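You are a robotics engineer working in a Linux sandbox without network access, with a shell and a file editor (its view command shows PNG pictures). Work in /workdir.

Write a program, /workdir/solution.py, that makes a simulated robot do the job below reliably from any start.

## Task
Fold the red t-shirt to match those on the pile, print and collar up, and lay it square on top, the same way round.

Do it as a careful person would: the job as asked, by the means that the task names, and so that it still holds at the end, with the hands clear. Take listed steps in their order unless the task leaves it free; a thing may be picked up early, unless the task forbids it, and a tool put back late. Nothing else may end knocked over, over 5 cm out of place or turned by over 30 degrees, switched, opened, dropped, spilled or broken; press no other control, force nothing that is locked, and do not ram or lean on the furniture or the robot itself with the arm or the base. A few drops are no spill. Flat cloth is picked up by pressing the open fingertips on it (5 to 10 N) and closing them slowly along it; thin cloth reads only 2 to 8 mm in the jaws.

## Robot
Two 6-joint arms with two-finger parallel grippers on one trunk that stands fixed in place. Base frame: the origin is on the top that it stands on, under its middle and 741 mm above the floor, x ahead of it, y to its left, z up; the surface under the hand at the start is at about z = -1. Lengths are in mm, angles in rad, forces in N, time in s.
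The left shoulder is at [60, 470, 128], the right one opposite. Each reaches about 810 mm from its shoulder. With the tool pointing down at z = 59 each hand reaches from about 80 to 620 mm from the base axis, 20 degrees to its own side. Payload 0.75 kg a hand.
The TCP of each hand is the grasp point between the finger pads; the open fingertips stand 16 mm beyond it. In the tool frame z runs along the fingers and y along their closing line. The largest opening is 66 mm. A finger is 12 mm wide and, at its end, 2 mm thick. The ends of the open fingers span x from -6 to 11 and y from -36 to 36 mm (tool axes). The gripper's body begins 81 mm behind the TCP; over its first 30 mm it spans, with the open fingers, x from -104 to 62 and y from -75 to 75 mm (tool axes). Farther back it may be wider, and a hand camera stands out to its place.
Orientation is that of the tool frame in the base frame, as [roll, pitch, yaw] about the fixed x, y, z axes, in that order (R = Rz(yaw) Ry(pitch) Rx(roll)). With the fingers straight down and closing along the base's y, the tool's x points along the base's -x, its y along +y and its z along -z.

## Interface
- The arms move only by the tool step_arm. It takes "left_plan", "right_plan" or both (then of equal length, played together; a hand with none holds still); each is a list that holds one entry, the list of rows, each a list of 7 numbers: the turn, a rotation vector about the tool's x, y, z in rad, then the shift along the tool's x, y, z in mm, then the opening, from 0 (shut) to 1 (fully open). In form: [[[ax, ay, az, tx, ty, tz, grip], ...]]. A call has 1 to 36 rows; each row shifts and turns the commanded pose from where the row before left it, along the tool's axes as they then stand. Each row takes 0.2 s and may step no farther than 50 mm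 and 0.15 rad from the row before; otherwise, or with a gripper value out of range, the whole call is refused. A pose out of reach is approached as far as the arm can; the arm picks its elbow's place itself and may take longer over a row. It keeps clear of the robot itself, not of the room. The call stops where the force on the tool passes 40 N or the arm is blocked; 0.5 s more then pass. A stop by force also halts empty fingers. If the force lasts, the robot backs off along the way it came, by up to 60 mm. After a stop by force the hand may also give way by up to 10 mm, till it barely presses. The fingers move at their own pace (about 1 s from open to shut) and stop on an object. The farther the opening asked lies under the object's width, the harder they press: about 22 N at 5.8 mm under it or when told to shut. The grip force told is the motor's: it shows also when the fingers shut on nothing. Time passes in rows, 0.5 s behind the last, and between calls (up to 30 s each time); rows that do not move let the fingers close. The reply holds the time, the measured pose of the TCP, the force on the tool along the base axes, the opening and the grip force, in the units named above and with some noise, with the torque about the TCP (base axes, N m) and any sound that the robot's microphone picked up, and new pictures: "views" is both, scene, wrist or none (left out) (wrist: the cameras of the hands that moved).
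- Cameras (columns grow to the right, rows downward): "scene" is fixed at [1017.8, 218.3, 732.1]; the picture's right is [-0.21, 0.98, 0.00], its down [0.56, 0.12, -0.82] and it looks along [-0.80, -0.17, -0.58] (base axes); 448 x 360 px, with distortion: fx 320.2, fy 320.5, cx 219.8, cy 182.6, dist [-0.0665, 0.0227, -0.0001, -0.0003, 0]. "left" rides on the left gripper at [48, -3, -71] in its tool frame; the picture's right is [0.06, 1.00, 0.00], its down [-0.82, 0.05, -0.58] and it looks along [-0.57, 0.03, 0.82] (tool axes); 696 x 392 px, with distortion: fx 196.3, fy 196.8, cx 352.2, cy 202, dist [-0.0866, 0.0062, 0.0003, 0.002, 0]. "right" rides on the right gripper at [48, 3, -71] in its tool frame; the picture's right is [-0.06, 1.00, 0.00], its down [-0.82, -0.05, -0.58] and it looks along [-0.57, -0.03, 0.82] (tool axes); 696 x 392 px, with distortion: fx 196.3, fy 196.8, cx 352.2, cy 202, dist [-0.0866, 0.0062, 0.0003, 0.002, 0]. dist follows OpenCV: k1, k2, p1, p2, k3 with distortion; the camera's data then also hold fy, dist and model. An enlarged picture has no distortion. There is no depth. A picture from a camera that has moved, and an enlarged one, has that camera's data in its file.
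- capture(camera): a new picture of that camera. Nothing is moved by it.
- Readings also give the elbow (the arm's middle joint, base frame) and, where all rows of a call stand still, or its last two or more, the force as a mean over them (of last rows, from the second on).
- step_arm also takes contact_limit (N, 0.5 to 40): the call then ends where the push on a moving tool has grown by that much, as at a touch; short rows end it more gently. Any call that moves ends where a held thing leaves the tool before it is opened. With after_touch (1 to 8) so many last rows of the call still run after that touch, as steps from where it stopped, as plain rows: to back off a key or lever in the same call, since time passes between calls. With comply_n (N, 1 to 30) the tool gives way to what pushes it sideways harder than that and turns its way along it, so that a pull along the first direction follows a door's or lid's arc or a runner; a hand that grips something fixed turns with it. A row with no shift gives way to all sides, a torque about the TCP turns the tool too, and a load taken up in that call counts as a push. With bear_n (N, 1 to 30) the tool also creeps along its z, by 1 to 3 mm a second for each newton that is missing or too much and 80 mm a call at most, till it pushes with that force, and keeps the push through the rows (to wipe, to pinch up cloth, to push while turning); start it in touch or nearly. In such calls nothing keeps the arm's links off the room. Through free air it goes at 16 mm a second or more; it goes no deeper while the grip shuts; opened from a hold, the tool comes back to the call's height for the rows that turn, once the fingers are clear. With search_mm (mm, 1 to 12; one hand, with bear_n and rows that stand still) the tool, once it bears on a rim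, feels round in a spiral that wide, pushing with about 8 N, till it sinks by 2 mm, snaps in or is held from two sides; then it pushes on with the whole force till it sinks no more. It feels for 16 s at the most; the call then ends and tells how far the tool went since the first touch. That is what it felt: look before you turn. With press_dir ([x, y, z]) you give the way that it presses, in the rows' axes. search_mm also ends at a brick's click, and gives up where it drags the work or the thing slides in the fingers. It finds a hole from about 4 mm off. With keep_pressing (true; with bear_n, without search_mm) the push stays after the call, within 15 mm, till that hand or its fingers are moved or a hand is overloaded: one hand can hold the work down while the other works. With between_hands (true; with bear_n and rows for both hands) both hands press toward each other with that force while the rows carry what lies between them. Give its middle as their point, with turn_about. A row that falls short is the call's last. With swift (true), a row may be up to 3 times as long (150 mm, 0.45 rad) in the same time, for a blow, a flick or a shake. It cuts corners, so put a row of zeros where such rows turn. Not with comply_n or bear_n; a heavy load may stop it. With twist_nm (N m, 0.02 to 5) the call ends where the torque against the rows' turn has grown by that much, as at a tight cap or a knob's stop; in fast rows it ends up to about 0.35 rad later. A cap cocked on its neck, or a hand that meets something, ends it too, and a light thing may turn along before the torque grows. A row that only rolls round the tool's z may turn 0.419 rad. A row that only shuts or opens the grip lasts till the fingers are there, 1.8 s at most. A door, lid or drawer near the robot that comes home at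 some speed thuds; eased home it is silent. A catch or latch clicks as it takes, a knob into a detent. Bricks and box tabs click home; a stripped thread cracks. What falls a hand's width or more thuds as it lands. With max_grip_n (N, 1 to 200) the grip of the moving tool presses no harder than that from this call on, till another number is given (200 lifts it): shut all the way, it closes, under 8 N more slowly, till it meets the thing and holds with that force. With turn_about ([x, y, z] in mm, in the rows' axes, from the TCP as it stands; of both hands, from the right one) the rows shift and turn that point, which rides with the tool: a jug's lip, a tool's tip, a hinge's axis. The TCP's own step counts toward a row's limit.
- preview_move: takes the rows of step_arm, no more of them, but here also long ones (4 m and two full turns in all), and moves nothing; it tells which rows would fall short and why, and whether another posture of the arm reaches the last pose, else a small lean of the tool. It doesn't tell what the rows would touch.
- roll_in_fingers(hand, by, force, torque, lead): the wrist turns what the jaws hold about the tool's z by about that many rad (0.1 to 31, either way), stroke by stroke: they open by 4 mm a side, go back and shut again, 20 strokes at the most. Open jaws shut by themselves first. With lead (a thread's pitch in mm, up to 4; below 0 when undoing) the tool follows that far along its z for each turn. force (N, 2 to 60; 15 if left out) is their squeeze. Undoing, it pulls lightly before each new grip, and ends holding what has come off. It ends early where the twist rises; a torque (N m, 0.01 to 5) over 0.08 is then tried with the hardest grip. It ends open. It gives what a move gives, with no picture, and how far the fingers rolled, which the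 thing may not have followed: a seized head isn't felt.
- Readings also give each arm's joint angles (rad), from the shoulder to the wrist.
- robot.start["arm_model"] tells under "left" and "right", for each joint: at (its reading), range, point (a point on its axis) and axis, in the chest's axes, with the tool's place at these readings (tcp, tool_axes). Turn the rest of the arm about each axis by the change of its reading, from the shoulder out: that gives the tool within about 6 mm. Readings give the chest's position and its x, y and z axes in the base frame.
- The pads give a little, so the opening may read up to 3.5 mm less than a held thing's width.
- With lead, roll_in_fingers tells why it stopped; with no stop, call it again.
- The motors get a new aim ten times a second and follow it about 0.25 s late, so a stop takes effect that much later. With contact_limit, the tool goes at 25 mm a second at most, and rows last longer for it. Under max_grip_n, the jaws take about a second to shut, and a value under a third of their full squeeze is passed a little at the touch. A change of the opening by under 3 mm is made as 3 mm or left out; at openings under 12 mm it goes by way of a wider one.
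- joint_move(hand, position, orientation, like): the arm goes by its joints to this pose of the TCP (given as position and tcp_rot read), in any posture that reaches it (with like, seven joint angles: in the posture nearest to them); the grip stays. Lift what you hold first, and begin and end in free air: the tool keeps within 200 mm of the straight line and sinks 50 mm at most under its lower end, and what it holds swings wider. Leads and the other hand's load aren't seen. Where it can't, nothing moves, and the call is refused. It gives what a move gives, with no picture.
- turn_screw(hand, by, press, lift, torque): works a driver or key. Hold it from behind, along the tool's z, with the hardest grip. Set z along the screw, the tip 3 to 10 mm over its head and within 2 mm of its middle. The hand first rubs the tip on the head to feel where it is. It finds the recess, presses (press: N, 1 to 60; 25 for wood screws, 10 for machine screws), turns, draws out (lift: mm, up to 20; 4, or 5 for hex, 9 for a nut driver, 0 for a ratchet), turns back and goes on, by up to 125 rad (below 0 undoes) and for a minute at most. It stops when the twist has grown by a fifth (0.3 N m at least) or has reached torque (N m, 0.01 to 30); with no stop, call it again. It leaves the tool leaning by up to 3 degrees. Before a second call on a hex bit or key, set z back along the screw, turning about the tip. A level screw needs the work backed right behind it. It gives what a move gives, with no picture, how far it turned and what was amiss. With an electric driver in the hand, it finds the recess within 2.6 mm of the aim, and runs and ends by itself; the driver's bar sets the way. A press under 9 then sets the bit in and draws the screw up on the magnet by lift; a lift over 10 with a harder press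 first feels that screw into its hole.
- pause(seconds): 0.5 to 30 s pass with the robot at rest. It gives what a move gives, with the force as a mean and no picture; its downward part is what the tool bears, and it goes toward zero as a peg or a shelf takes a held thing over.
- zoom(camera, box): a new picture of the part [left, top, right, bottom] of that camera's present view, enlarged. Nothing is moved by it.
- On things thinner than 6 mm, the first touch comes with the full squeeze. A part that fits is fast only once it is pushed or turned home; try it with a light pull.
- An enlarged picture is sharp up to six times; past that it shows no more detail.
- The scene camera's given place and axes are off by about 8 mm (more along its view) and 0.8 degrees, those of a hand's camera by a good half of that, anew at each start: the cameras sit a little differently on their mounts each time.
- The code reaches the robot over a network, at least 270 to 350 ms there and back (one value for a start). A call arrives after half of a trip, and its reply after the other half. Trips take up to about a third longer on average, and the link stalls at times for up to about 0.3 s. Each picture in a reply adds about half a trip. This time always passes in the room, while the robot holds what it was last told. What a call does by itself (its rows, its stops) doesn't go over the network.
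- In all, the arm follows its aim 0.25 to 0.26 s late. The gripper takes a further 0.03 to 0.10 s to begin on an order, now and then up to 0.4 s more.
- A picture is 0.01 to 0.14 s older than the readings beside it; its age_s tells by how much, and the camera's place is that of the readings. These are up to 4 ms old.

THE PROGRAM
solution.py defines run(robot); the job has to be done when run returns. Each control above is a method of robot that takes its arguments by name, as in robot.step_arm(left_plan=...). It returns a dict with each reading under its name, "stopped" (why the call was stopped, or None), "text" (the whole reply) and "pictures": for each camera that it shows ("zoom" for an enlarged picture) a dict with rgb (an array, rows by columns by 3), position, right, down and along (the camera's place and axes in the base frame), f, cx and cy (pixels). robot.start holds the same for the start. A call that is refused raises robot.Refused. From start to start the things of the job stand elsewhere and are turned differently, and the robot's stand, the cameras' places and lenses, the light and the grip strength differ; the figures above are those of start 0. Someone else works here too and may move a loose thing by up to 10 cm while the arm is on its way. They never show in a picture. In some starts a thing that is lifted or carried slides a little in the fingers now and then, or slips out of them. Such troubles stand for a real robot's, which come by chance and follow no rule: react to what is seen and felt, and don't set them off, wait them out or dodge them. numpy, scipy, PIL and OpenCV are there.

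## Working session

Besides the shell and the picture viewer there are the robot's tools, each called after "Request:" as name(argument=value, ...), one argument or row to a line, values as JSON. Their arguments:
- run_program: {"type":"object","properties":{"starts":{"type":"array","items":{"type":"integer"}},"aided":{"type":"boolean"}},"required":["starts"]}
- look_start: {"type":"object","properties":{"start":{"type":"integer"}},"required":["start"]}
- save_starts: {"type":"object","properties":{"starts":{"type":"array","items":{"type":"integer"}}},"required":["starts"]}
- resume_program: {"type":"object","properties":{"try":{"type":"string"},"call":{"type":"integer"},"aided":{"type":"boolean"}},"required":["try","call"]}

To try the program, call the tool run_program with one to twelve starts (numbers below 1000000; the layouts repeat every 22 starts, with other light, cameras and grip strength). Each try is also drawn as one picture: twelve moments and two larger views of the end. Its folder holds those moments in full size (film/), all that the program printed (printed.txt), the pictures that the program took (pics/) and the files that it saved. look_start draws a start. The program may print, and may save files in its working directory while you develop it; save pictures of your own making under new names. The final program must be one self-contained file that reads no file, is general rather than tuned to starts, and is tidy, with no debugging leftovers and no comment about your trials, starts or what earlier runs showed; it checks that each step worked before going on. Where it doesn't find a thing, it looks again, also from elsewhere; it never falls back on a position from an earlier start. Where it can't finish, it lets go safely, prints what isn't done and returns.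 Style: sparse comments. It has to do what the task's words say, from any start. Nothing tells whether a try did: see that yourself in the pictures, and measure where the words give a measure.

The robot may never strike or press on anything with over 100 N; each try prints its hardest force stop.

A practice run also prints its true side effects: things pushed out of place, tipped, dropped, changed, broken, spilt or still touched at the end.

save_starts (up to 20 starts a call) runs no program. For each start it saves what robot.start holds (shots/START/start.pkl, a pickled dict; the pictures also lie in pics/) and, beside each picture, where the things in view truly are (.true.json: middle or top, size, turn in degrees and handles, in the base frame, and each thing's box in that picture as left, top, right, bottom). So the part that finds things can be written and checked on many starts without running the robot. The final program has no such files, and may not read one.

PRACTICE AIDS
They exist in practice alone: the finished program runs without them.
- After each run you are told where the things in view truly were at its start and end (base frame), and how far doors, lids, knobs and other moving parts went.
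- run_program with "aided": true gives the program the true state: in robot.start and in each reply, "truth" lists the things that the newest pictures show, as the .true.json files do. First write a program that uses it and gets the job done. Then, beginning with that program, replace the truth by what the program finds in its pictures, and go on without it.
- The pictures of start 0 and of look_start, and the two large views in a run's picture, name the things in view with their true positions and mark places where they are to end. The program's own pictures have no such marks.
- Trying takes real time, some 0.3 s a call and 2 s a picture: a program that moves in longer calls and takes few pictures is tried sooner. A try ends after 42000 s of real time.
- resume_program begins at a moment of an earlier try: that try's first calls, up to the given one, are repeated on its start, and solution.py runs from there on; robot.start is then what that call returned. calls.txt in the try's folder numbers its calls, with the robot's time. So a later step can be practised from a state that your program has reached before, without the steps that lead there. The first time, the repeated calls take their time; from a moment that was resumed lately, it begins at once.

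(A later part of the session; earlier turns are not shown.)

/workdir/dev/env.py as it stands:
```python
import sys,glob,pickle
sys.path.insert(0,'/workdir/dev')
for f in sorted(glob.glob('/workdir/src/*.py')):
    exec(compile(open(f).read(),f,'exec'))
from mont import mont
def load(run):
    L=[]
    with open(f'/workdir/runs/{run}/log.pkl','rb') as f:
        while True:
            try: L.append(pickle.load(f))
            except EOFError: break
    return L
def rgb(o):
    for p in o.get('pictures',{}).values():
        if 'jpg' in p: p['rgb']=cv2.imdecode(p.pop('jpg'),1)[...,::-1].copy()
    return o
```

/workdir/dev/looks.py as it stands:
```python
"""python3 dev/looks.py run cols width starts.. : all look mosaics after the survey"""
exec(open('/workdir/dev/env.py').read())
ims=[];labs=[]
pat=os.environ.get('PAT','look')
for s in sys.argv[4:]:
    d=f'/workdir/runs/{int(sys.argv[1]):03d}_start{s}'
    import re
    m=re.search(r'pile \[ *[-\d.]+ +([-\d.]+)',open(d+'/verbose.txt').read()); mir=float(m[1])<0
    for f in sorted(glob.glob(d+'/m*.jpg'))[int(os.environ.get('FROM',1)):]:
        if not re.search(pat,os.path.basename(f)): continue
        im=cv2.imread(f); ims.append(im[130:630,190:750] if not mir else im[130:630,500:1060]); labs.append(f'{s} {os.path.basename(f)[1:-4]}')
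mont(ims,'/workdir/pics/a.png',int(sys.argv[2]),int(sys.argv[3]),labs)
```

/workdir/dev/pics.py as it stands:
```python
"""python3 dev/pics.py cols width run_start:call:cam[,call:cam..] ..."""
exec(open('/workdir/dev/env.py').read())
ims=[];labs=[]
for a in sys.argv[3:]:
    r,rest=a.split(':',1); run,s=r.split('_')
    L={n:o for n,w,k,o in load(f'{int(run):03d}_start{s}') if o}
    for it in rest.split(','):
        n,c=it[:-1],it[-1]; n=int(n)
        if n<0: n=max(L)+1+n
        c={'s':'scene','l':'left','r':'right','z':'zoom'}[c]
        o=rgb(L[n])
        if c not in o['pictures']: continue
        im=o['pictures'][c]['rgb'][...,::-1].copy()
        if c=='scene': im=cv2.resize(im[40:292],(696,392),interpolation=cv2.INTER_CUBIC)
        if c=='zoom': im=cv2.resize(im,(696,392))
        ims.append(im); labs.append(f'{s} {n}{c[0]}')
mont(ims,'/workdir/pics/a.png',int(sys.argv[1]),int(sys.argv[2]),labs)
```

View /workdir/pics/a.png

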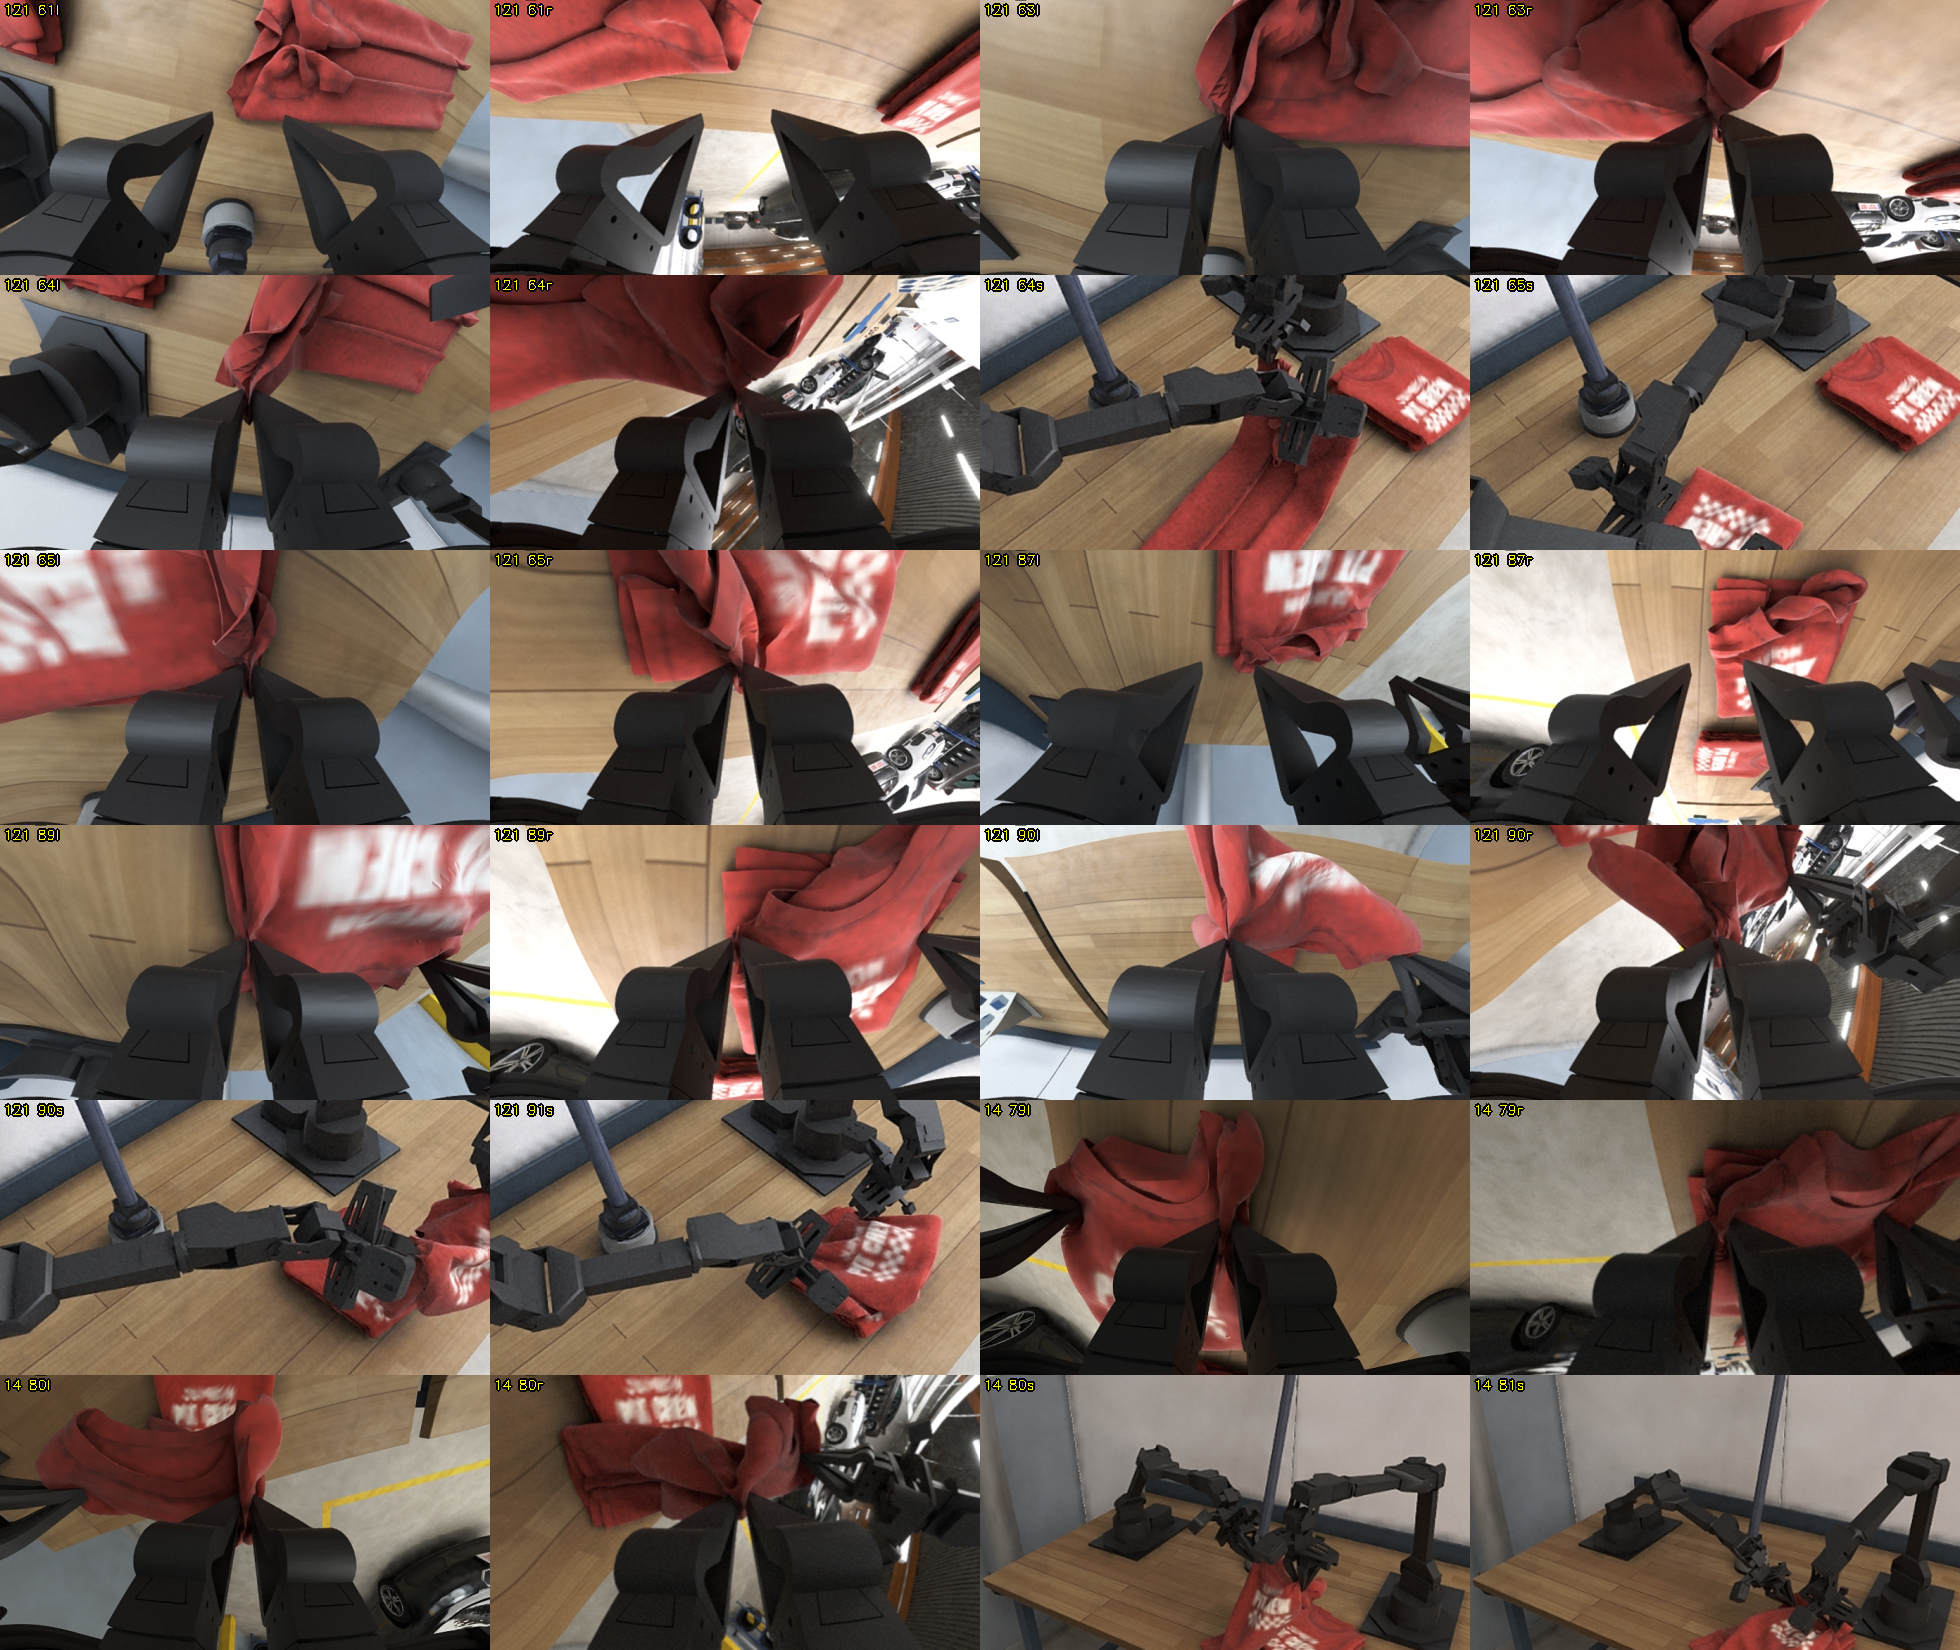

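```bash
cd /workdir && ls runs | tr '\n' ' '; for r in 005 006 007 008 009 010 011 012; do f=$(ls -d runs/${r}_* | head -1); echo "== $f"; grep -A1 -E "def (stack|fold_in_half|half|lay_on|transfer|fold_half|to_pile|onto)" $f/solution.py | grep -v "^--" | cut -c1-150; for d in runs/${r}_*; do echo -n "$(basename $d | cut -d_ -f2): $(head -c 90 $d/printed.txt | head -1); "; done; echo; done
```

```text
003_start13 004_start0 005_start10 005_start17 005_start32 005_start8 006_start10 006_start15 006_start17 006_start2 006_start39 006_start54 006_start76 006_start8 007_start14 007_start16 007_start5 007_start61 008_start110 008_start111 008_start113 008_start114 008_start116 008_start117 008_start119 008_start121 008_start122 008_start123 008_start128 008_start129 009_start113 009_start114 009_start116 009_start119 009_start121 009_start128 009_start14 009_start61 010_start10 010_start113 010_start119 010_start121 010_start123 010_start14 010_start15 010_start2 011_start10 011_start113 011_start15 011_start2 012_start113 012_start116 012_start119 012_start121 012_start122 012_start14 012_start16 012_start5 013_start113 013_start116 013_start119 013_start121 013_start122 013_start123 013_start128 013_start129 013_start14 013_start16 013_start5 013_start61 == runs/005_start10
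start10: clock 1799013099.3936963; start17: clock 1799013098.1574368; start32: clock 1799013099.7134626; start8: clock 1799013097.452624; 
== runs/006_start10
start10: clock 1799013466.726107 /workdir/runs/006_start10 2; start15: clock 1799013452.525693 /workdir/runs/006_start15 2; start17: clock 1799013451.5674367 /workdir/runs/006_start17 2; start2: clock 1799013452.459589 /workdir/runs/006_start2 2; start39: clock 1799013464.6966984 /workdir/runs/006_start39 2; start54: clock 1799013453.4938502 /workdir/runs/006_start54 2; start76: clock 1799013453.5254285 /workdir/runs/006_start76 2; start8: clock 1799013450.8217645 /workdir/runs/006_start8 2; 
== runs/007_start14
start14: level -7.6 -9.0 [[307.0, -158.0, -7.0], [227.0, -140.0, -4.0], [205.0, -87.0, -8.0], [314.; start16: level -3.7 -4.0 [[480.0, -190.0, -2.0], [413.0, -141.0, 1.0], [414.0, -84.0, -3.0], [458.0; start5: level -2.6 -3.0 [[357.0, -202.0, -1.0], [275.0, -187.0, 2.0], [251.0, -136.0, -2.0], [367.; start61: level -2.8 -7.0 [[330.0, -135.0, -5.0], [292.0, -62.0, -2.0], [317.0, -11.0, -6.0], [280.0; 
== runs/008_start110
start110: Traceback (most recent call last):; start111: Traceback (most recent call last):; start113: Traceback (most recent call last):; start114: Traceback (most recent call last):; start116: Traceback (most recent call last):; start117: Traceback (most recent call last):; start119: Traceback (most recent call last):; start121: Traceback (most recent call last):; start122: Traceback (most recent call last):; start123: level err 5.6 | l260 e0=3 z=-8.3 F=2>15 | r260 e0=5 z=-8.2 F=2>8 | l480 e0=3 z=-8.8 F=2>3 ; start128: Traceback (most recent call last):; start129: Traceback (most recent call last):; 
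== runs/009_start113
    def fold_in_half(self, strip):
        """Lifts the hem, which draws the shirt within reach, and lays it on the collar."""
    def stack(self, packet):
        """Lifts the folded shirt by its fold, and lays it on the pile collar first, which turns the print up."""
start113: shake turn side half stack 245.8; start114: draw shake turn draw draw shake 266.6; start116: shake !a move ended early: out of reach shake 180.2; start119: shake turn turn side shake 271.5; start121: shake turn side half !a move ended early: stopped in row 17 (l draw 271.7; start128: draw shake turn !a move ended early: out of reach !a move ended early: out of reach 208.4; start14: shake turn !a move ended early: stopped in row 7 (ri !a move ended early: out of reach 190; start61: shake shake 134.9; 
== runs/010_start10
    def fold_in_half(self, strip):
        """Lifts the hem, which draws the shirt within reach, and lays it just short of the collar."""
    def stack(self, packet):
        """Lifts the folded shirt by its fold, and lays it on the pile collar first, which turns the print up."""
start10: [([311, 380], 193), ([301, 367], 190)]; start113: [([402, 345], 203), ([394, 337], 201)]; start119: [([219, -259], -14), ([229, -260], -16)]; start121: [([325, 448], 182), ([316, 447], 179)]; start123: [([209, -202], -35), ([220, -199], -37)]; start14: [([230, 196], 150), ([220, 193], 147)]; start15: [([386, 462], 176), ([395, 464], 178)]; start2: [([367, 448], 196), ([358, 437], 193)]; 
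== runs/011_start10
    def fold_in_half(self, strip):
        """Lifts the hem, which draws the shirt within reach, and lays it just short of the collar."""
    def stack(self, packet):
        """Lifts the folded shirt by its fold, and lays it on the pile collar first, which turns the print up."""
start10: 323; start113: 298; start15: 306; start2: 307; 
== runs/012_start113
    def fold_in_half(self, strip):
        """Lifts the hem, which draws the shirt within reach, and lays it just short of the collar."""
    def stack(self, packet):
        """Lifts the folded shirt by its fold, and lays it on the pile collar first, which turns the print up."""
start113: CRASH <run_path>.Setback: no pile in view; start116: shake shake 133.9; start119: shake turn !a move ended early: stopped in row 22 (l turn !a move ended early: stopped in ; start121: shake turn turn turn 240.4; start122: shake shake 132.8; start14: shake turn turn turn 276.8; start16: shake turn shake 179.2; start5: shake turn shake 179.5; 
```

```bash
cd /workdir && grep -E "carry|let_go" runs/009_start113/verbose.txt | tail -9 | cut -c1-200; tail -4 runs/009_start113/verbose.txt | cut -c1-150; ls runs/009_start113
```

```text
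[44] carry<pinch t=176.4 real=1790 rows=8 | l [244  25  19] e[  4   6 -13] F[ 2 -1 -4] w3.3 | r [421  32  19] e[ -7   1 -14] F[-6 -5 -1] w4.0
[45] carry<fold_in_half t=180.0 real=1903 rows=10 | l [250 118 189] e[ 4 -1 -4] F[ 3 -7  0] w3.3 | r [409 124 189] e[ -2   3 -28] F[ 0  0 -3] w4.0
[46] carry<fold_in_half t=185.1 real=2049 rows=16 | l [ 261 -209   22] e[ 4  4 -2] F[-2 12  1] w3.3 | r [ 421 -204   22] e[-1  1 -2] F[4 2 1] w4.0
[47] let_go<fold_in_half t=188.1 real=2169 rows=5 | l [ 250 -189  139] e[  3   2 -23] F[ 0 -1 -4] w29.4 | r [ 429 -213  145] e[ -3   2 -12] F[ 1  1 -4] w29.7
[54] carry<pinch t=220.3 real=2540 rows=8 | l [330 -16  19] e[ -3   4 -15] F[ 2 -3 -4] w3.6
[55] carry<handle t=223.7 real=2670 rows=10 | l [ 332 -147  278] e[  5  -2 -26] F[ 4 -9  0] w3.6
[56] carry<handle t=228.7 real=2863 rows=19 | l [273 297 253] e[-1 -1  0] F[ 4 -4  2] w3.3
[57] carry<handle t=233.4 real=3016 rows=16 | l [481 382  48] e[-4 -1  0] F[-7  1  3] w3.3
[58] let_go<handle t=236.0 real=3060 rows=5 | l [502 391 166] e[ -1   1 -16] F[ 1  0 -3] w29.4
[58] let_go<handle t=236.0 real=3060 rows=5 | l [502 391 166] e[ -1   1 -16] F[ 1  0 -3] w29.4
[59] tour<experiment t=238.8 real=3064 rows=10 | l [420 280 280] e[  3   0 -11] F[ 2  0 -3] w65.7 | r [ 420 -280  280] e[-1  1 -2] F[-6 -3 -4] w66.0
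[60] tour<experiment t=241.1 real=3068 rows=5 | l [210 280 290] e[ 3 -1  2] F[ 3 -3  3] w65.7 | r [ 210 -280  290] e[ 2  5 -1] F[2 3 3] w66.0
[61] tour<experiment t=245.8 real=3073 rows=17 | l [300 200 410] e[-2  4 -2] F[-3  3 -5] w65.7 | r [ 300 -200  410] e[-3  4 -3] F[-3 -3 -5] w66.0
calls.txt
film
film.png
log.pkl
m011_look.jpg
m015_hover.jpg
m023_look.jpg
m024_hover.jpg
m033_look.jpg
m034_hover.jpg
m041_look.jpg
m042_hover.jpg
m045_drawn.jpg
m050_look.jpg
m052_hover.jpg
m061_end.jpg
pics
printed.txt
solution.py
verbose.txt
```

```bash
cd /workdir && python3 dev/pics.py 4 490 9_113:42l,42r,48l,50s,52l,54l,55l,55s,56l,56s,57s,59l
```

```text
(no output)
```

View /workdir/pics/a.png

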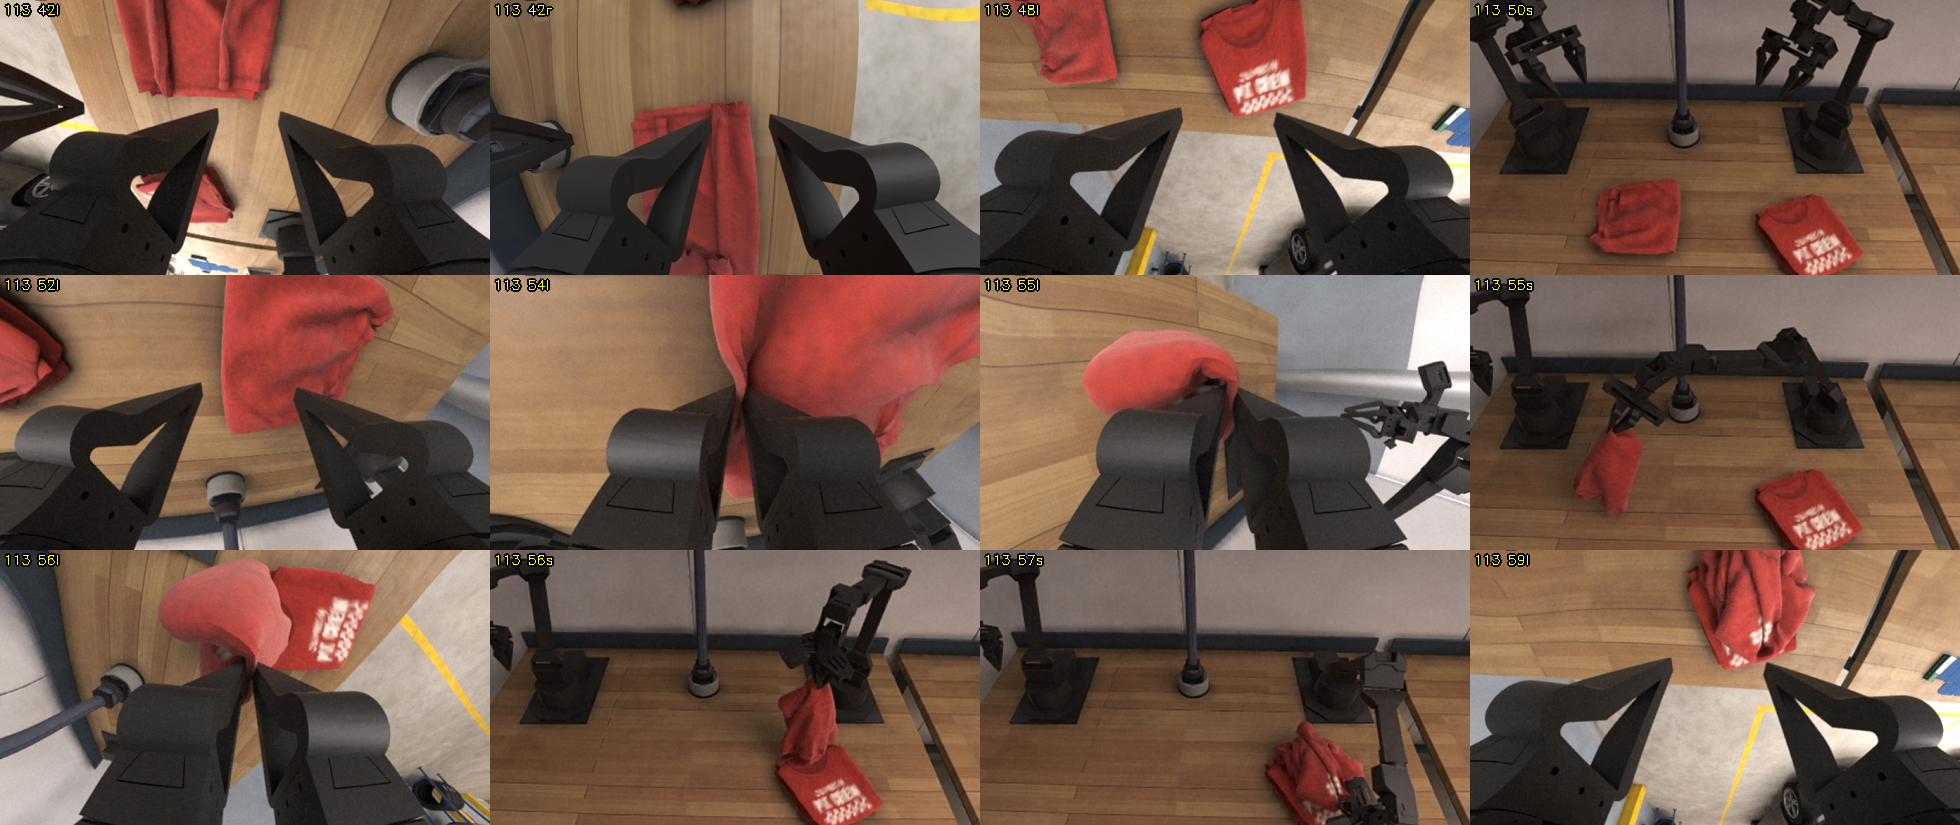

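```bash
cd /workdir && python3 dev/looks.py 13 8 245 116 16 129 61 128 122 123 119 && for s in 116 16 129 61 ; do echo == $s; grep -E "^(flanks|TOP|SETBACK|shake_out|spread_out|turn_over|no plan)" runs/013_start$s/verbose.txt | cut -c1-160; done
```

```text
== 116
flanks []
shake_out [165.  -82.5] -15.0 7
flanks [([208.0, 49.0], -10, 1, 2, 343, 297, 3), ([149.0, -294.0], -10, -1, 4, 344, 297, 29)]
spread_out [172.5  -7.5] -25.0 330 4 285
flanks [([403.0, -304.0], -206, 1, 6, 336, 378, 79)]
spread_out [165. -15.] -25.0 330 4 278
flanks []
shake_out [165.  -82.5] -15.0 7
== 16
flanks []
shake_out [202.5 -30. ] -25.0 1
flanks [([259.0, 87.0], -20, 1, 2, 341, 296, 10)]
spread_out [165. -15.] -25.0 390 8 283
flanks [([437.0, -323.0], -201, 1, 2, 339, 405, 72)]
spread_out [165. -15.] -25.0 390 8 281
flanks []
shake_out [202.5 -30. ] -25.0 1
== 129
flanks []
shake_out [172.5 -97.5] -20.0 19
flanks [([208.0, 20.0], -13, 1, 2, 341, 310, 3), ([136.0, -319.0], -11, -1, 2, 341, 306, 41)]
spread_out [187.5 -30. ] -40.0 330 24 283
flanks []
shake_out [172.5 -97.5] -20.0 18
flanks []
shake_out [172.5 -90. ] -20.0 15
== 61
flanks []
shake_out [180.  -22.5] -20.0 1
no plan (0, [('left', [402.0, 49.0], 59), ('right', [532.0, 28.0], 0)])
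flanks []
shake_out [180.  -22.5] -20.0 1
flanks [([238.0, -35.0], -47, -1, 4, 291, 251, -6), ([238.0, -34.0], 313, -1, 5, 291, 252, -7), ([239.0, -12.0], 24, 1, 8, 341, 308, 83)]
spread_out [127.5 -30. ] -15.0 390 13 233
flanks []
shake_out [180.  -22.5] -20.0 1
```

View /workdir/pics/a.png

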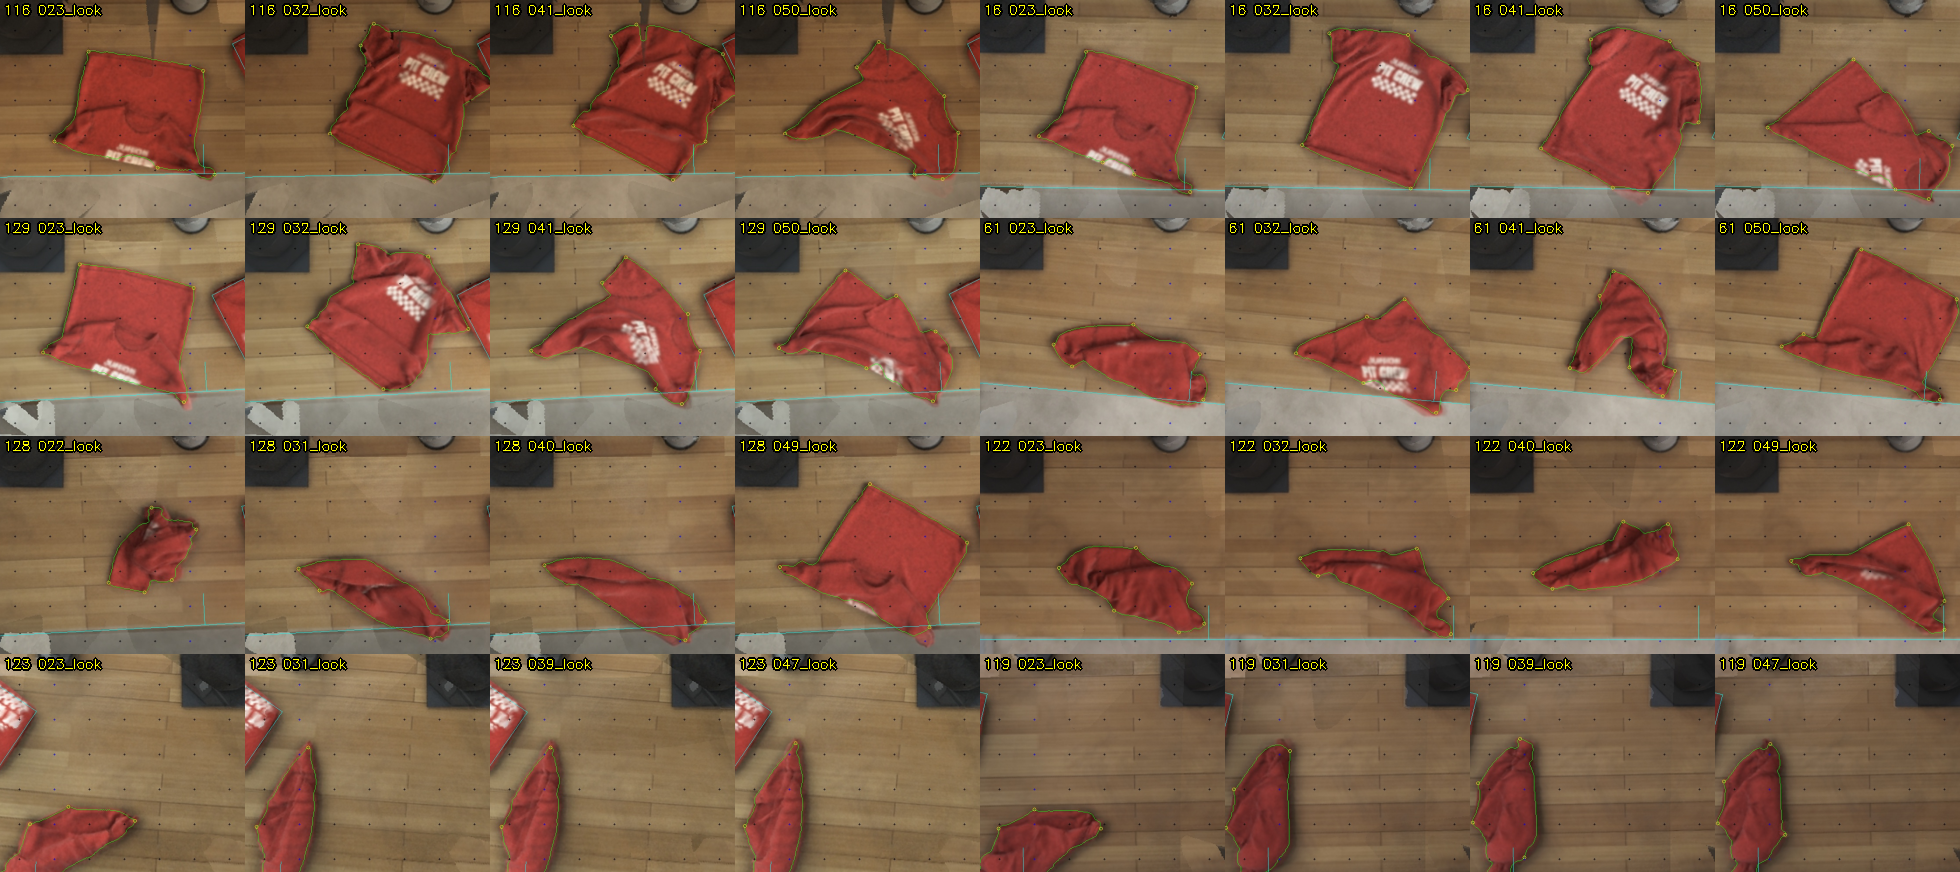

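```bash
cd /workdir && for s in 5 16 116 129 14 61 121 122 123 119 128; do echo -n "$s: "; grep -E "carry" runs/013_start$s/verbose.txt | head -6 | sed -E 's/ t=.*rows=[0-9]+//; s/e\[[^]]*\]//g' | awk '{printf "%s  ", $0}' | sed 's/carry<//g; s/  */ /g' | cut -c1-330; echo; done; sed -n '/def shake_out/,/def draw_in/p' /tmp/src_009/d_job.py
```

```text
5: [17] pinch | l [ 239 -142 22] F[ 1 -1 -1] w3.8 | r [ 375 -267 22] F[ 0 -1 -4] w3.6 [18] handle | l [358 32 418] F[ 1 -1 -3] w3.6 | r [ 215 -340 471] F[2 1 4] w3.2 [19] handle | l [368 53 447] F[ 0 -1 -2] w3.6 | r [ 188 -332 447] F[2 2 4] w3.2 [20] handle | l [540 -27 9] F[-6 5 0] w3.6 | r [ 361 -413 9] F[2 0 2] w3.2 [27] pinch |

16: [17] pinch | l [401 -85 20] F[-1 1 -3] w4.5 | r [ 466 -256 20] F[ 2 1 -4] w4.6 [18] handle | l [383 120 445] F[ 0 -2 -3] w4.0 | r [ 203 -265 445] F[-1 0 2] w4.2 [19] handle | l [555 40 7] F[ 4 -2 4] w3.8 | r [ 376 -345 7] F[1 0 2] w4.2 [26] pinch | l [260 54 20] F[ 1 -2 -3] w2.6 | r [ 170 -210 20] F[ 0 0 -5] w3.2 [27] handle | l

116: [17] pinch | l [288 -74 19] F[-4 10 -1] w3.8 | r [ 378 -239 19] F[ 0 0 -5] w3.8 [18] handle | l [317 97 444] F[-1 -1 -4] w3.4 | r [ 207 -314 444] F[2 2 4] w3.6 [19] handle | l [500 48 6] F[ 1 -2 1] w3.4 | r [ 390 -363 6] F[3 2 1] w3.6 [26] pinch | l [215 18 19] F[ 0 1 -2] w2.4 | r [ 169 -261 19] F[ 1 0 -4] w2.9 [27] handle | l [

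129: [17] pinch | l [ 268 -167 20] F[-2 2 0] w3.9 | r [ 322 -345 20] F[ 0 0 -5] w3.6 [18] handle | l [339 68 445] F[ 0 -1 -4] w3.9 | r [ 194 -331 445] F[2 3 6] w3.4 [19] handle | l [518 3 7] F[-3 3 1] w3.6 | r [ 372 -396 7] F[2 1 2] w3.4 [26] pinch | l [213 -12 20] F[ 1 -1 -3] w2.6 | r [ 155 -287 20] F[ 0 0 -4] w2.3 [27] handle | l [

14: [25] pinch | l [193 -89 17] F[ 1 -5 2] w4.1 | r [ 323 -221 17] F[ 0 0 -4] w5.8 [26] handle | l [278 147 442] F[ 1 -2 -3] w4.1 | r [ 204 -272 442] F[0 0 1] w5.5 [27] handle | l [465 114 4] F[ 8 -7 3] w4.1 | r [ 391 -305 4] F[2 1 1] w5.5 [34] pinch | l [187 61 17] F[ 0 -1 -3] w2.9 | r [ 150 -221 17] F[ 0 -1 -4] w2.6 [35] handle | 

61: [17] pinch | l [301 -8 15] F[ 0 0 -3] w6.2 | r [ 287 -193 15] F[ 0 1 -4] w5.0 [18] handle | l [347 143 440] F[ 0 -1 -3] w4.7 | r [ 201 -256 440] F[1 1 3] w4.3 [19] handle | l [525 78 2] F[-3 1 1] w4.7 | r [ 380 -321 2] F[1 1 2] w4.3 [26] pinch | l [408 66 15] F[ 0 0 -3] w3.1 | r [ 377 -313 15] F[ 0 0 -5] w6.2 [27] handle | l [34

121: [17] pinch | l [307 23 20] F[ 0 -1 -4] w5.3 | r [ 412 -127 20] F[ 1 1 -4] w4.1 [18] handle | l [383 165 445] F[ 0 -4 -2] w5.3 | r [ 203 -220 445] F[2 4 2] w3.9 [19] handle | l [555 85 7] F[-9 2 0] w5.1 | r [ 376 -300 7] F[2 4 2] w3.9 [26] pinch | l [541 69 20] F[12 -8 -2] w6.2 | r [ 376 -303 20] F[ 0 0 -4] w3.0 [27] handle | l [

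122: [17] pinch | l [369 63 22] F[ 1 0 -4] w5.9 | r [ 401 -120 22] F[ 0 1 -3] w4.1 [18] handle | l [383 165 447] F[-2 -4 -3] w5.2 | r [ 203 -220 447] F[2 4 2] w4.1 [19] handle | l [555 85 9] F[-1 -3 2] w5.2 | r [ 376 -300 9] F[2 2 2] w4.1 [26] pinch | l [544 78 22] F[-1 0 -3] w4.8 | r [ 393 -298 22] F[-1 0 -4] w4.1 [27] handle | l [3

123: [17] pinch | l [130 279 13] F[ 0 1 -3] w4.7 | r [169 105 13] F[ 0 -2 -2] w5.5 [18] handle | l [308 145 438] F[-1 1 -9] w4.3 | r [ 488 -240 438] F[2 8 1] w5.1 [19] handle | l [481 225 0] F[ 5 -7 1] w4.3 | r [ 660 -160 0] F[-12 -2 1] w5.1 [26] pinch | l [493 210 13] F[ 2 0 -4] w6.2 [27] handle | l [290 0 -2] F[ 1 -1 1] w6.2 [34] p

119: [17] pinch | l [ 40 236 20] F[ 0 0 -4] w3.4 | r [113 67 20] F[ 0 0 -2] w5.3 [18] handle | l [323 100 445] F[-2 2 -9] w3.4 | r [ 503 -285 445] F[-1 5 -3] w4.6 [19] handle | l [496 180 7] F[ 7 -7 2] w3.4 | r [ 675 -205 7] F[0 4 2] w4.6 [26] pinch stops so far: 1, the hardest at 42 N | l [510 170 20] F[-1 0 -3] w8.0 [27] handle sto

128: [17] pinch | r [ 421 -167 19] F[ 1 1 -4] w6.2 [18] handle | r [290 0 4] F[0 1 3] w6.0 [25] pinch | l [285 -2 19] F[ 1 0 -3] w7.9 | r [ 423 -215 19] F[ 1 0 -3] w3.6 [26] handle | l [398 90 444] F[ 0 0 -5] w7.4 | r [ 218 -295 444] F[2 2 3] w3.4 [27] handle | l [570 10 6] F[ 2 -1 1] w7.2 | r [ 391 -375 6] F[ 1 -1 2] w3.4 [34] pinch

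    def shake_out(self, pair):
        """Lifts the shirt by two tips, one after the other so that it falls open, and lays it down."""
        y, far = self.lane()
        grips = {h: tip_grip(tip, wrap(SIDE[h] * np.pi / 2 - angle_of(tip[1]))) for h, tip in pair.items()}
        span = np.linalg.norm(grips["left"].point - grips["right"].point)
        wide = max(span, 420)

        def line(x, z, length, yaws, tilt=0.0):
            offset = length / 2 * np.array([0, np.cos(tilt), -SIDE[self.hands[0]] * np.sin(tilt)])
            return self.holding({h: (x, y, z) + SIDE[h] * offset for h in HANDS}, yaws)

        def lift(yaws):
            return [line(330, 200, span, yaws), line(330, 370, wide, yaws, 1.0), line(300, 470, wide, yaws)]

        def lay(yaws):
            return [line(x, z, wide, yaws) for x, z in ((170, 400), (170, 310), (far - 15, 45), (far, 12))]

        dbg("shake_out", y, far)  #D
        return self.handle(grips, lift, lay, dearest=1.5)

    def draw_in(self, tip):
```

```bash
cd /workdir && python3 dev/pics.py 4 490 13_61:15l,15r,17l,17r,18s,18l,18r,19s 13_122:15l,15r,17l,17r,18s,18l,18r,19s 13_16:15l,15r,17l,17r,18s,18l,18r,19s
```

```text
(no output)
```

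View /workdir/pics/a.png

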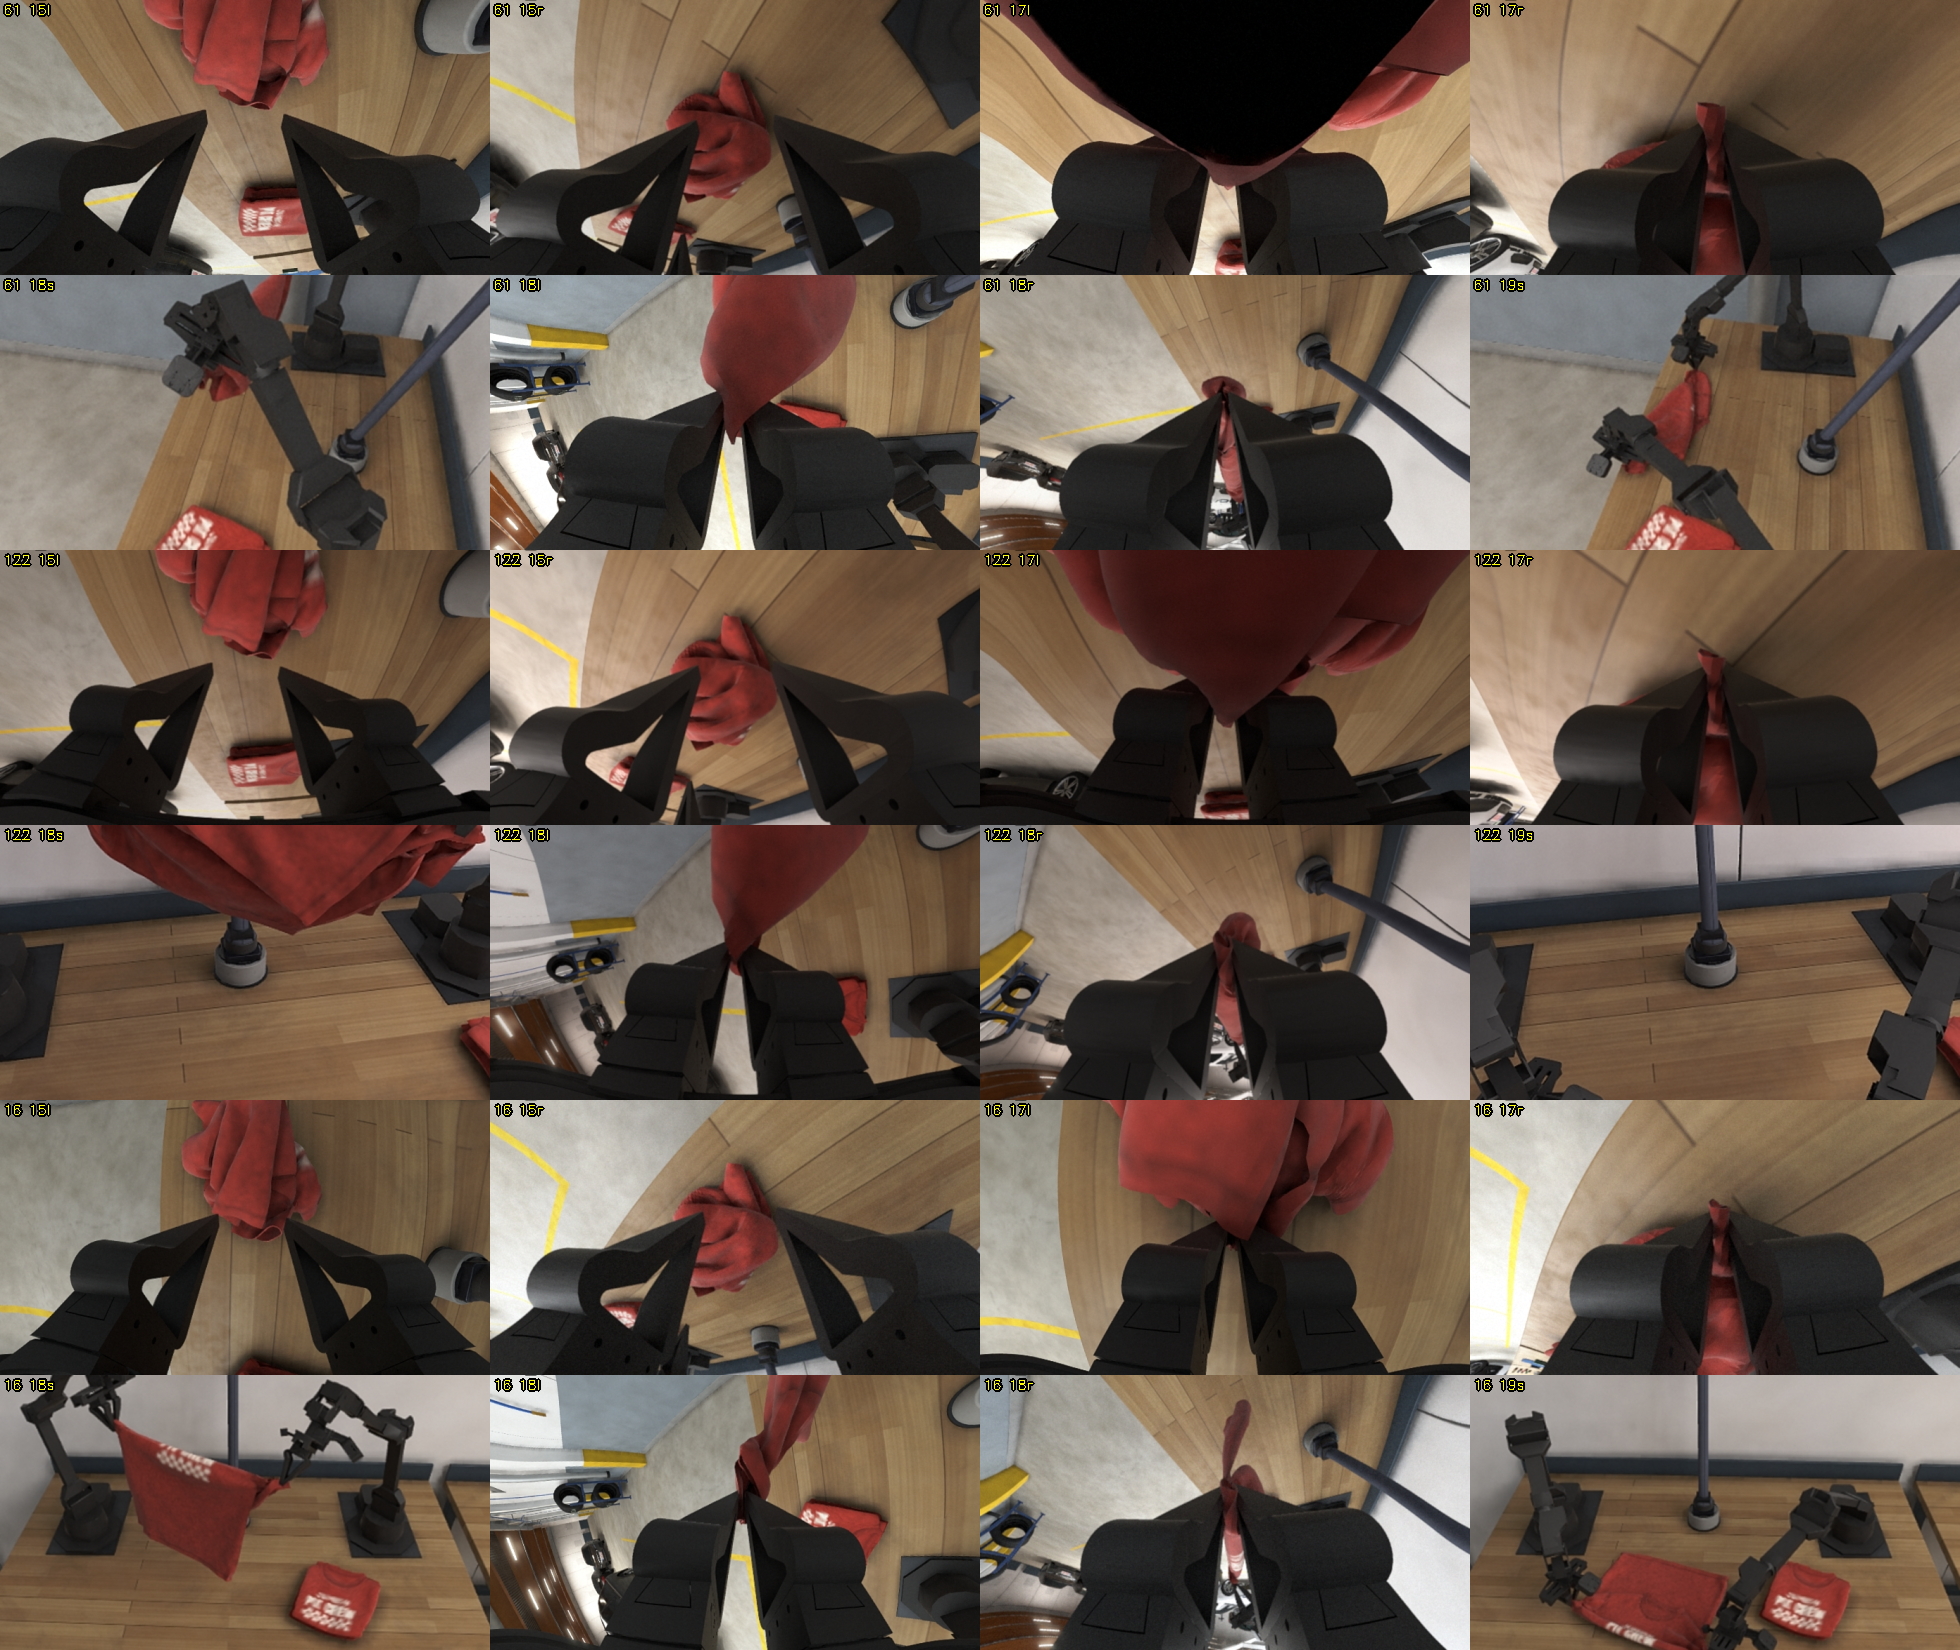

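```bash
cd /workdir && for r in 009 012; do for d in runs/${r}_*; do echo -n "$(basename $d): "; grep -E "carry<pinch" $d/verbose.txt | grep "| l.*| r" | head -1 | grep -oE "w[0-9.]+" | tr '\n' ' '; head -c 30 $d/printed.txt | head -1; echo; done; done | grep -v "^$"; python3 dev/pics.py 4 490 13_5:43l,46l,47l,48l,50r,53l,58r,62l 13_121:42l,45l,46l,47l,49r,52l,57r,61l 13_14:41l,44l,45l,46l,48r,51l,56r,60l
```

```text
009_start113: w5.0 w4.0 shake turn side half stack 245
009_start114: w4.8 w4.3 draw shake turn draw draw shak
009_start116: w6.0 w4.1 shake !a move ended early: out
009_start119: w3.4 w6.8 shake turn turn side shake 271
009_start121: w4.4 w5.3 shake turn side half !a move e
009_start128: w5.0 w4.6 draw shake turn !a move ended 
009_start14: w4.3 w4.6 shake turn !a move ended early
009_start61: w7.1 w5.0 shake shake 134.9
012_start113: CRASH <run_path>.Setback: no p
012_start116: w4.8 w3.8 shake shake 133.9
012_start119: w5.3 w4.6 shake turn !a move ended early
012_start121: w5.3 w5.3 shake turn turn turn 240.4
012_start122: w4.8 w4.8 shake shake 132.8
012_start14: w4.1 w5.5 shake turn turn turn 276.8
012_start16: w4.5 w4.5 shake turn shake 179.2
012_start5: w5.0 w4.8 shake turn shake 179.5
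```

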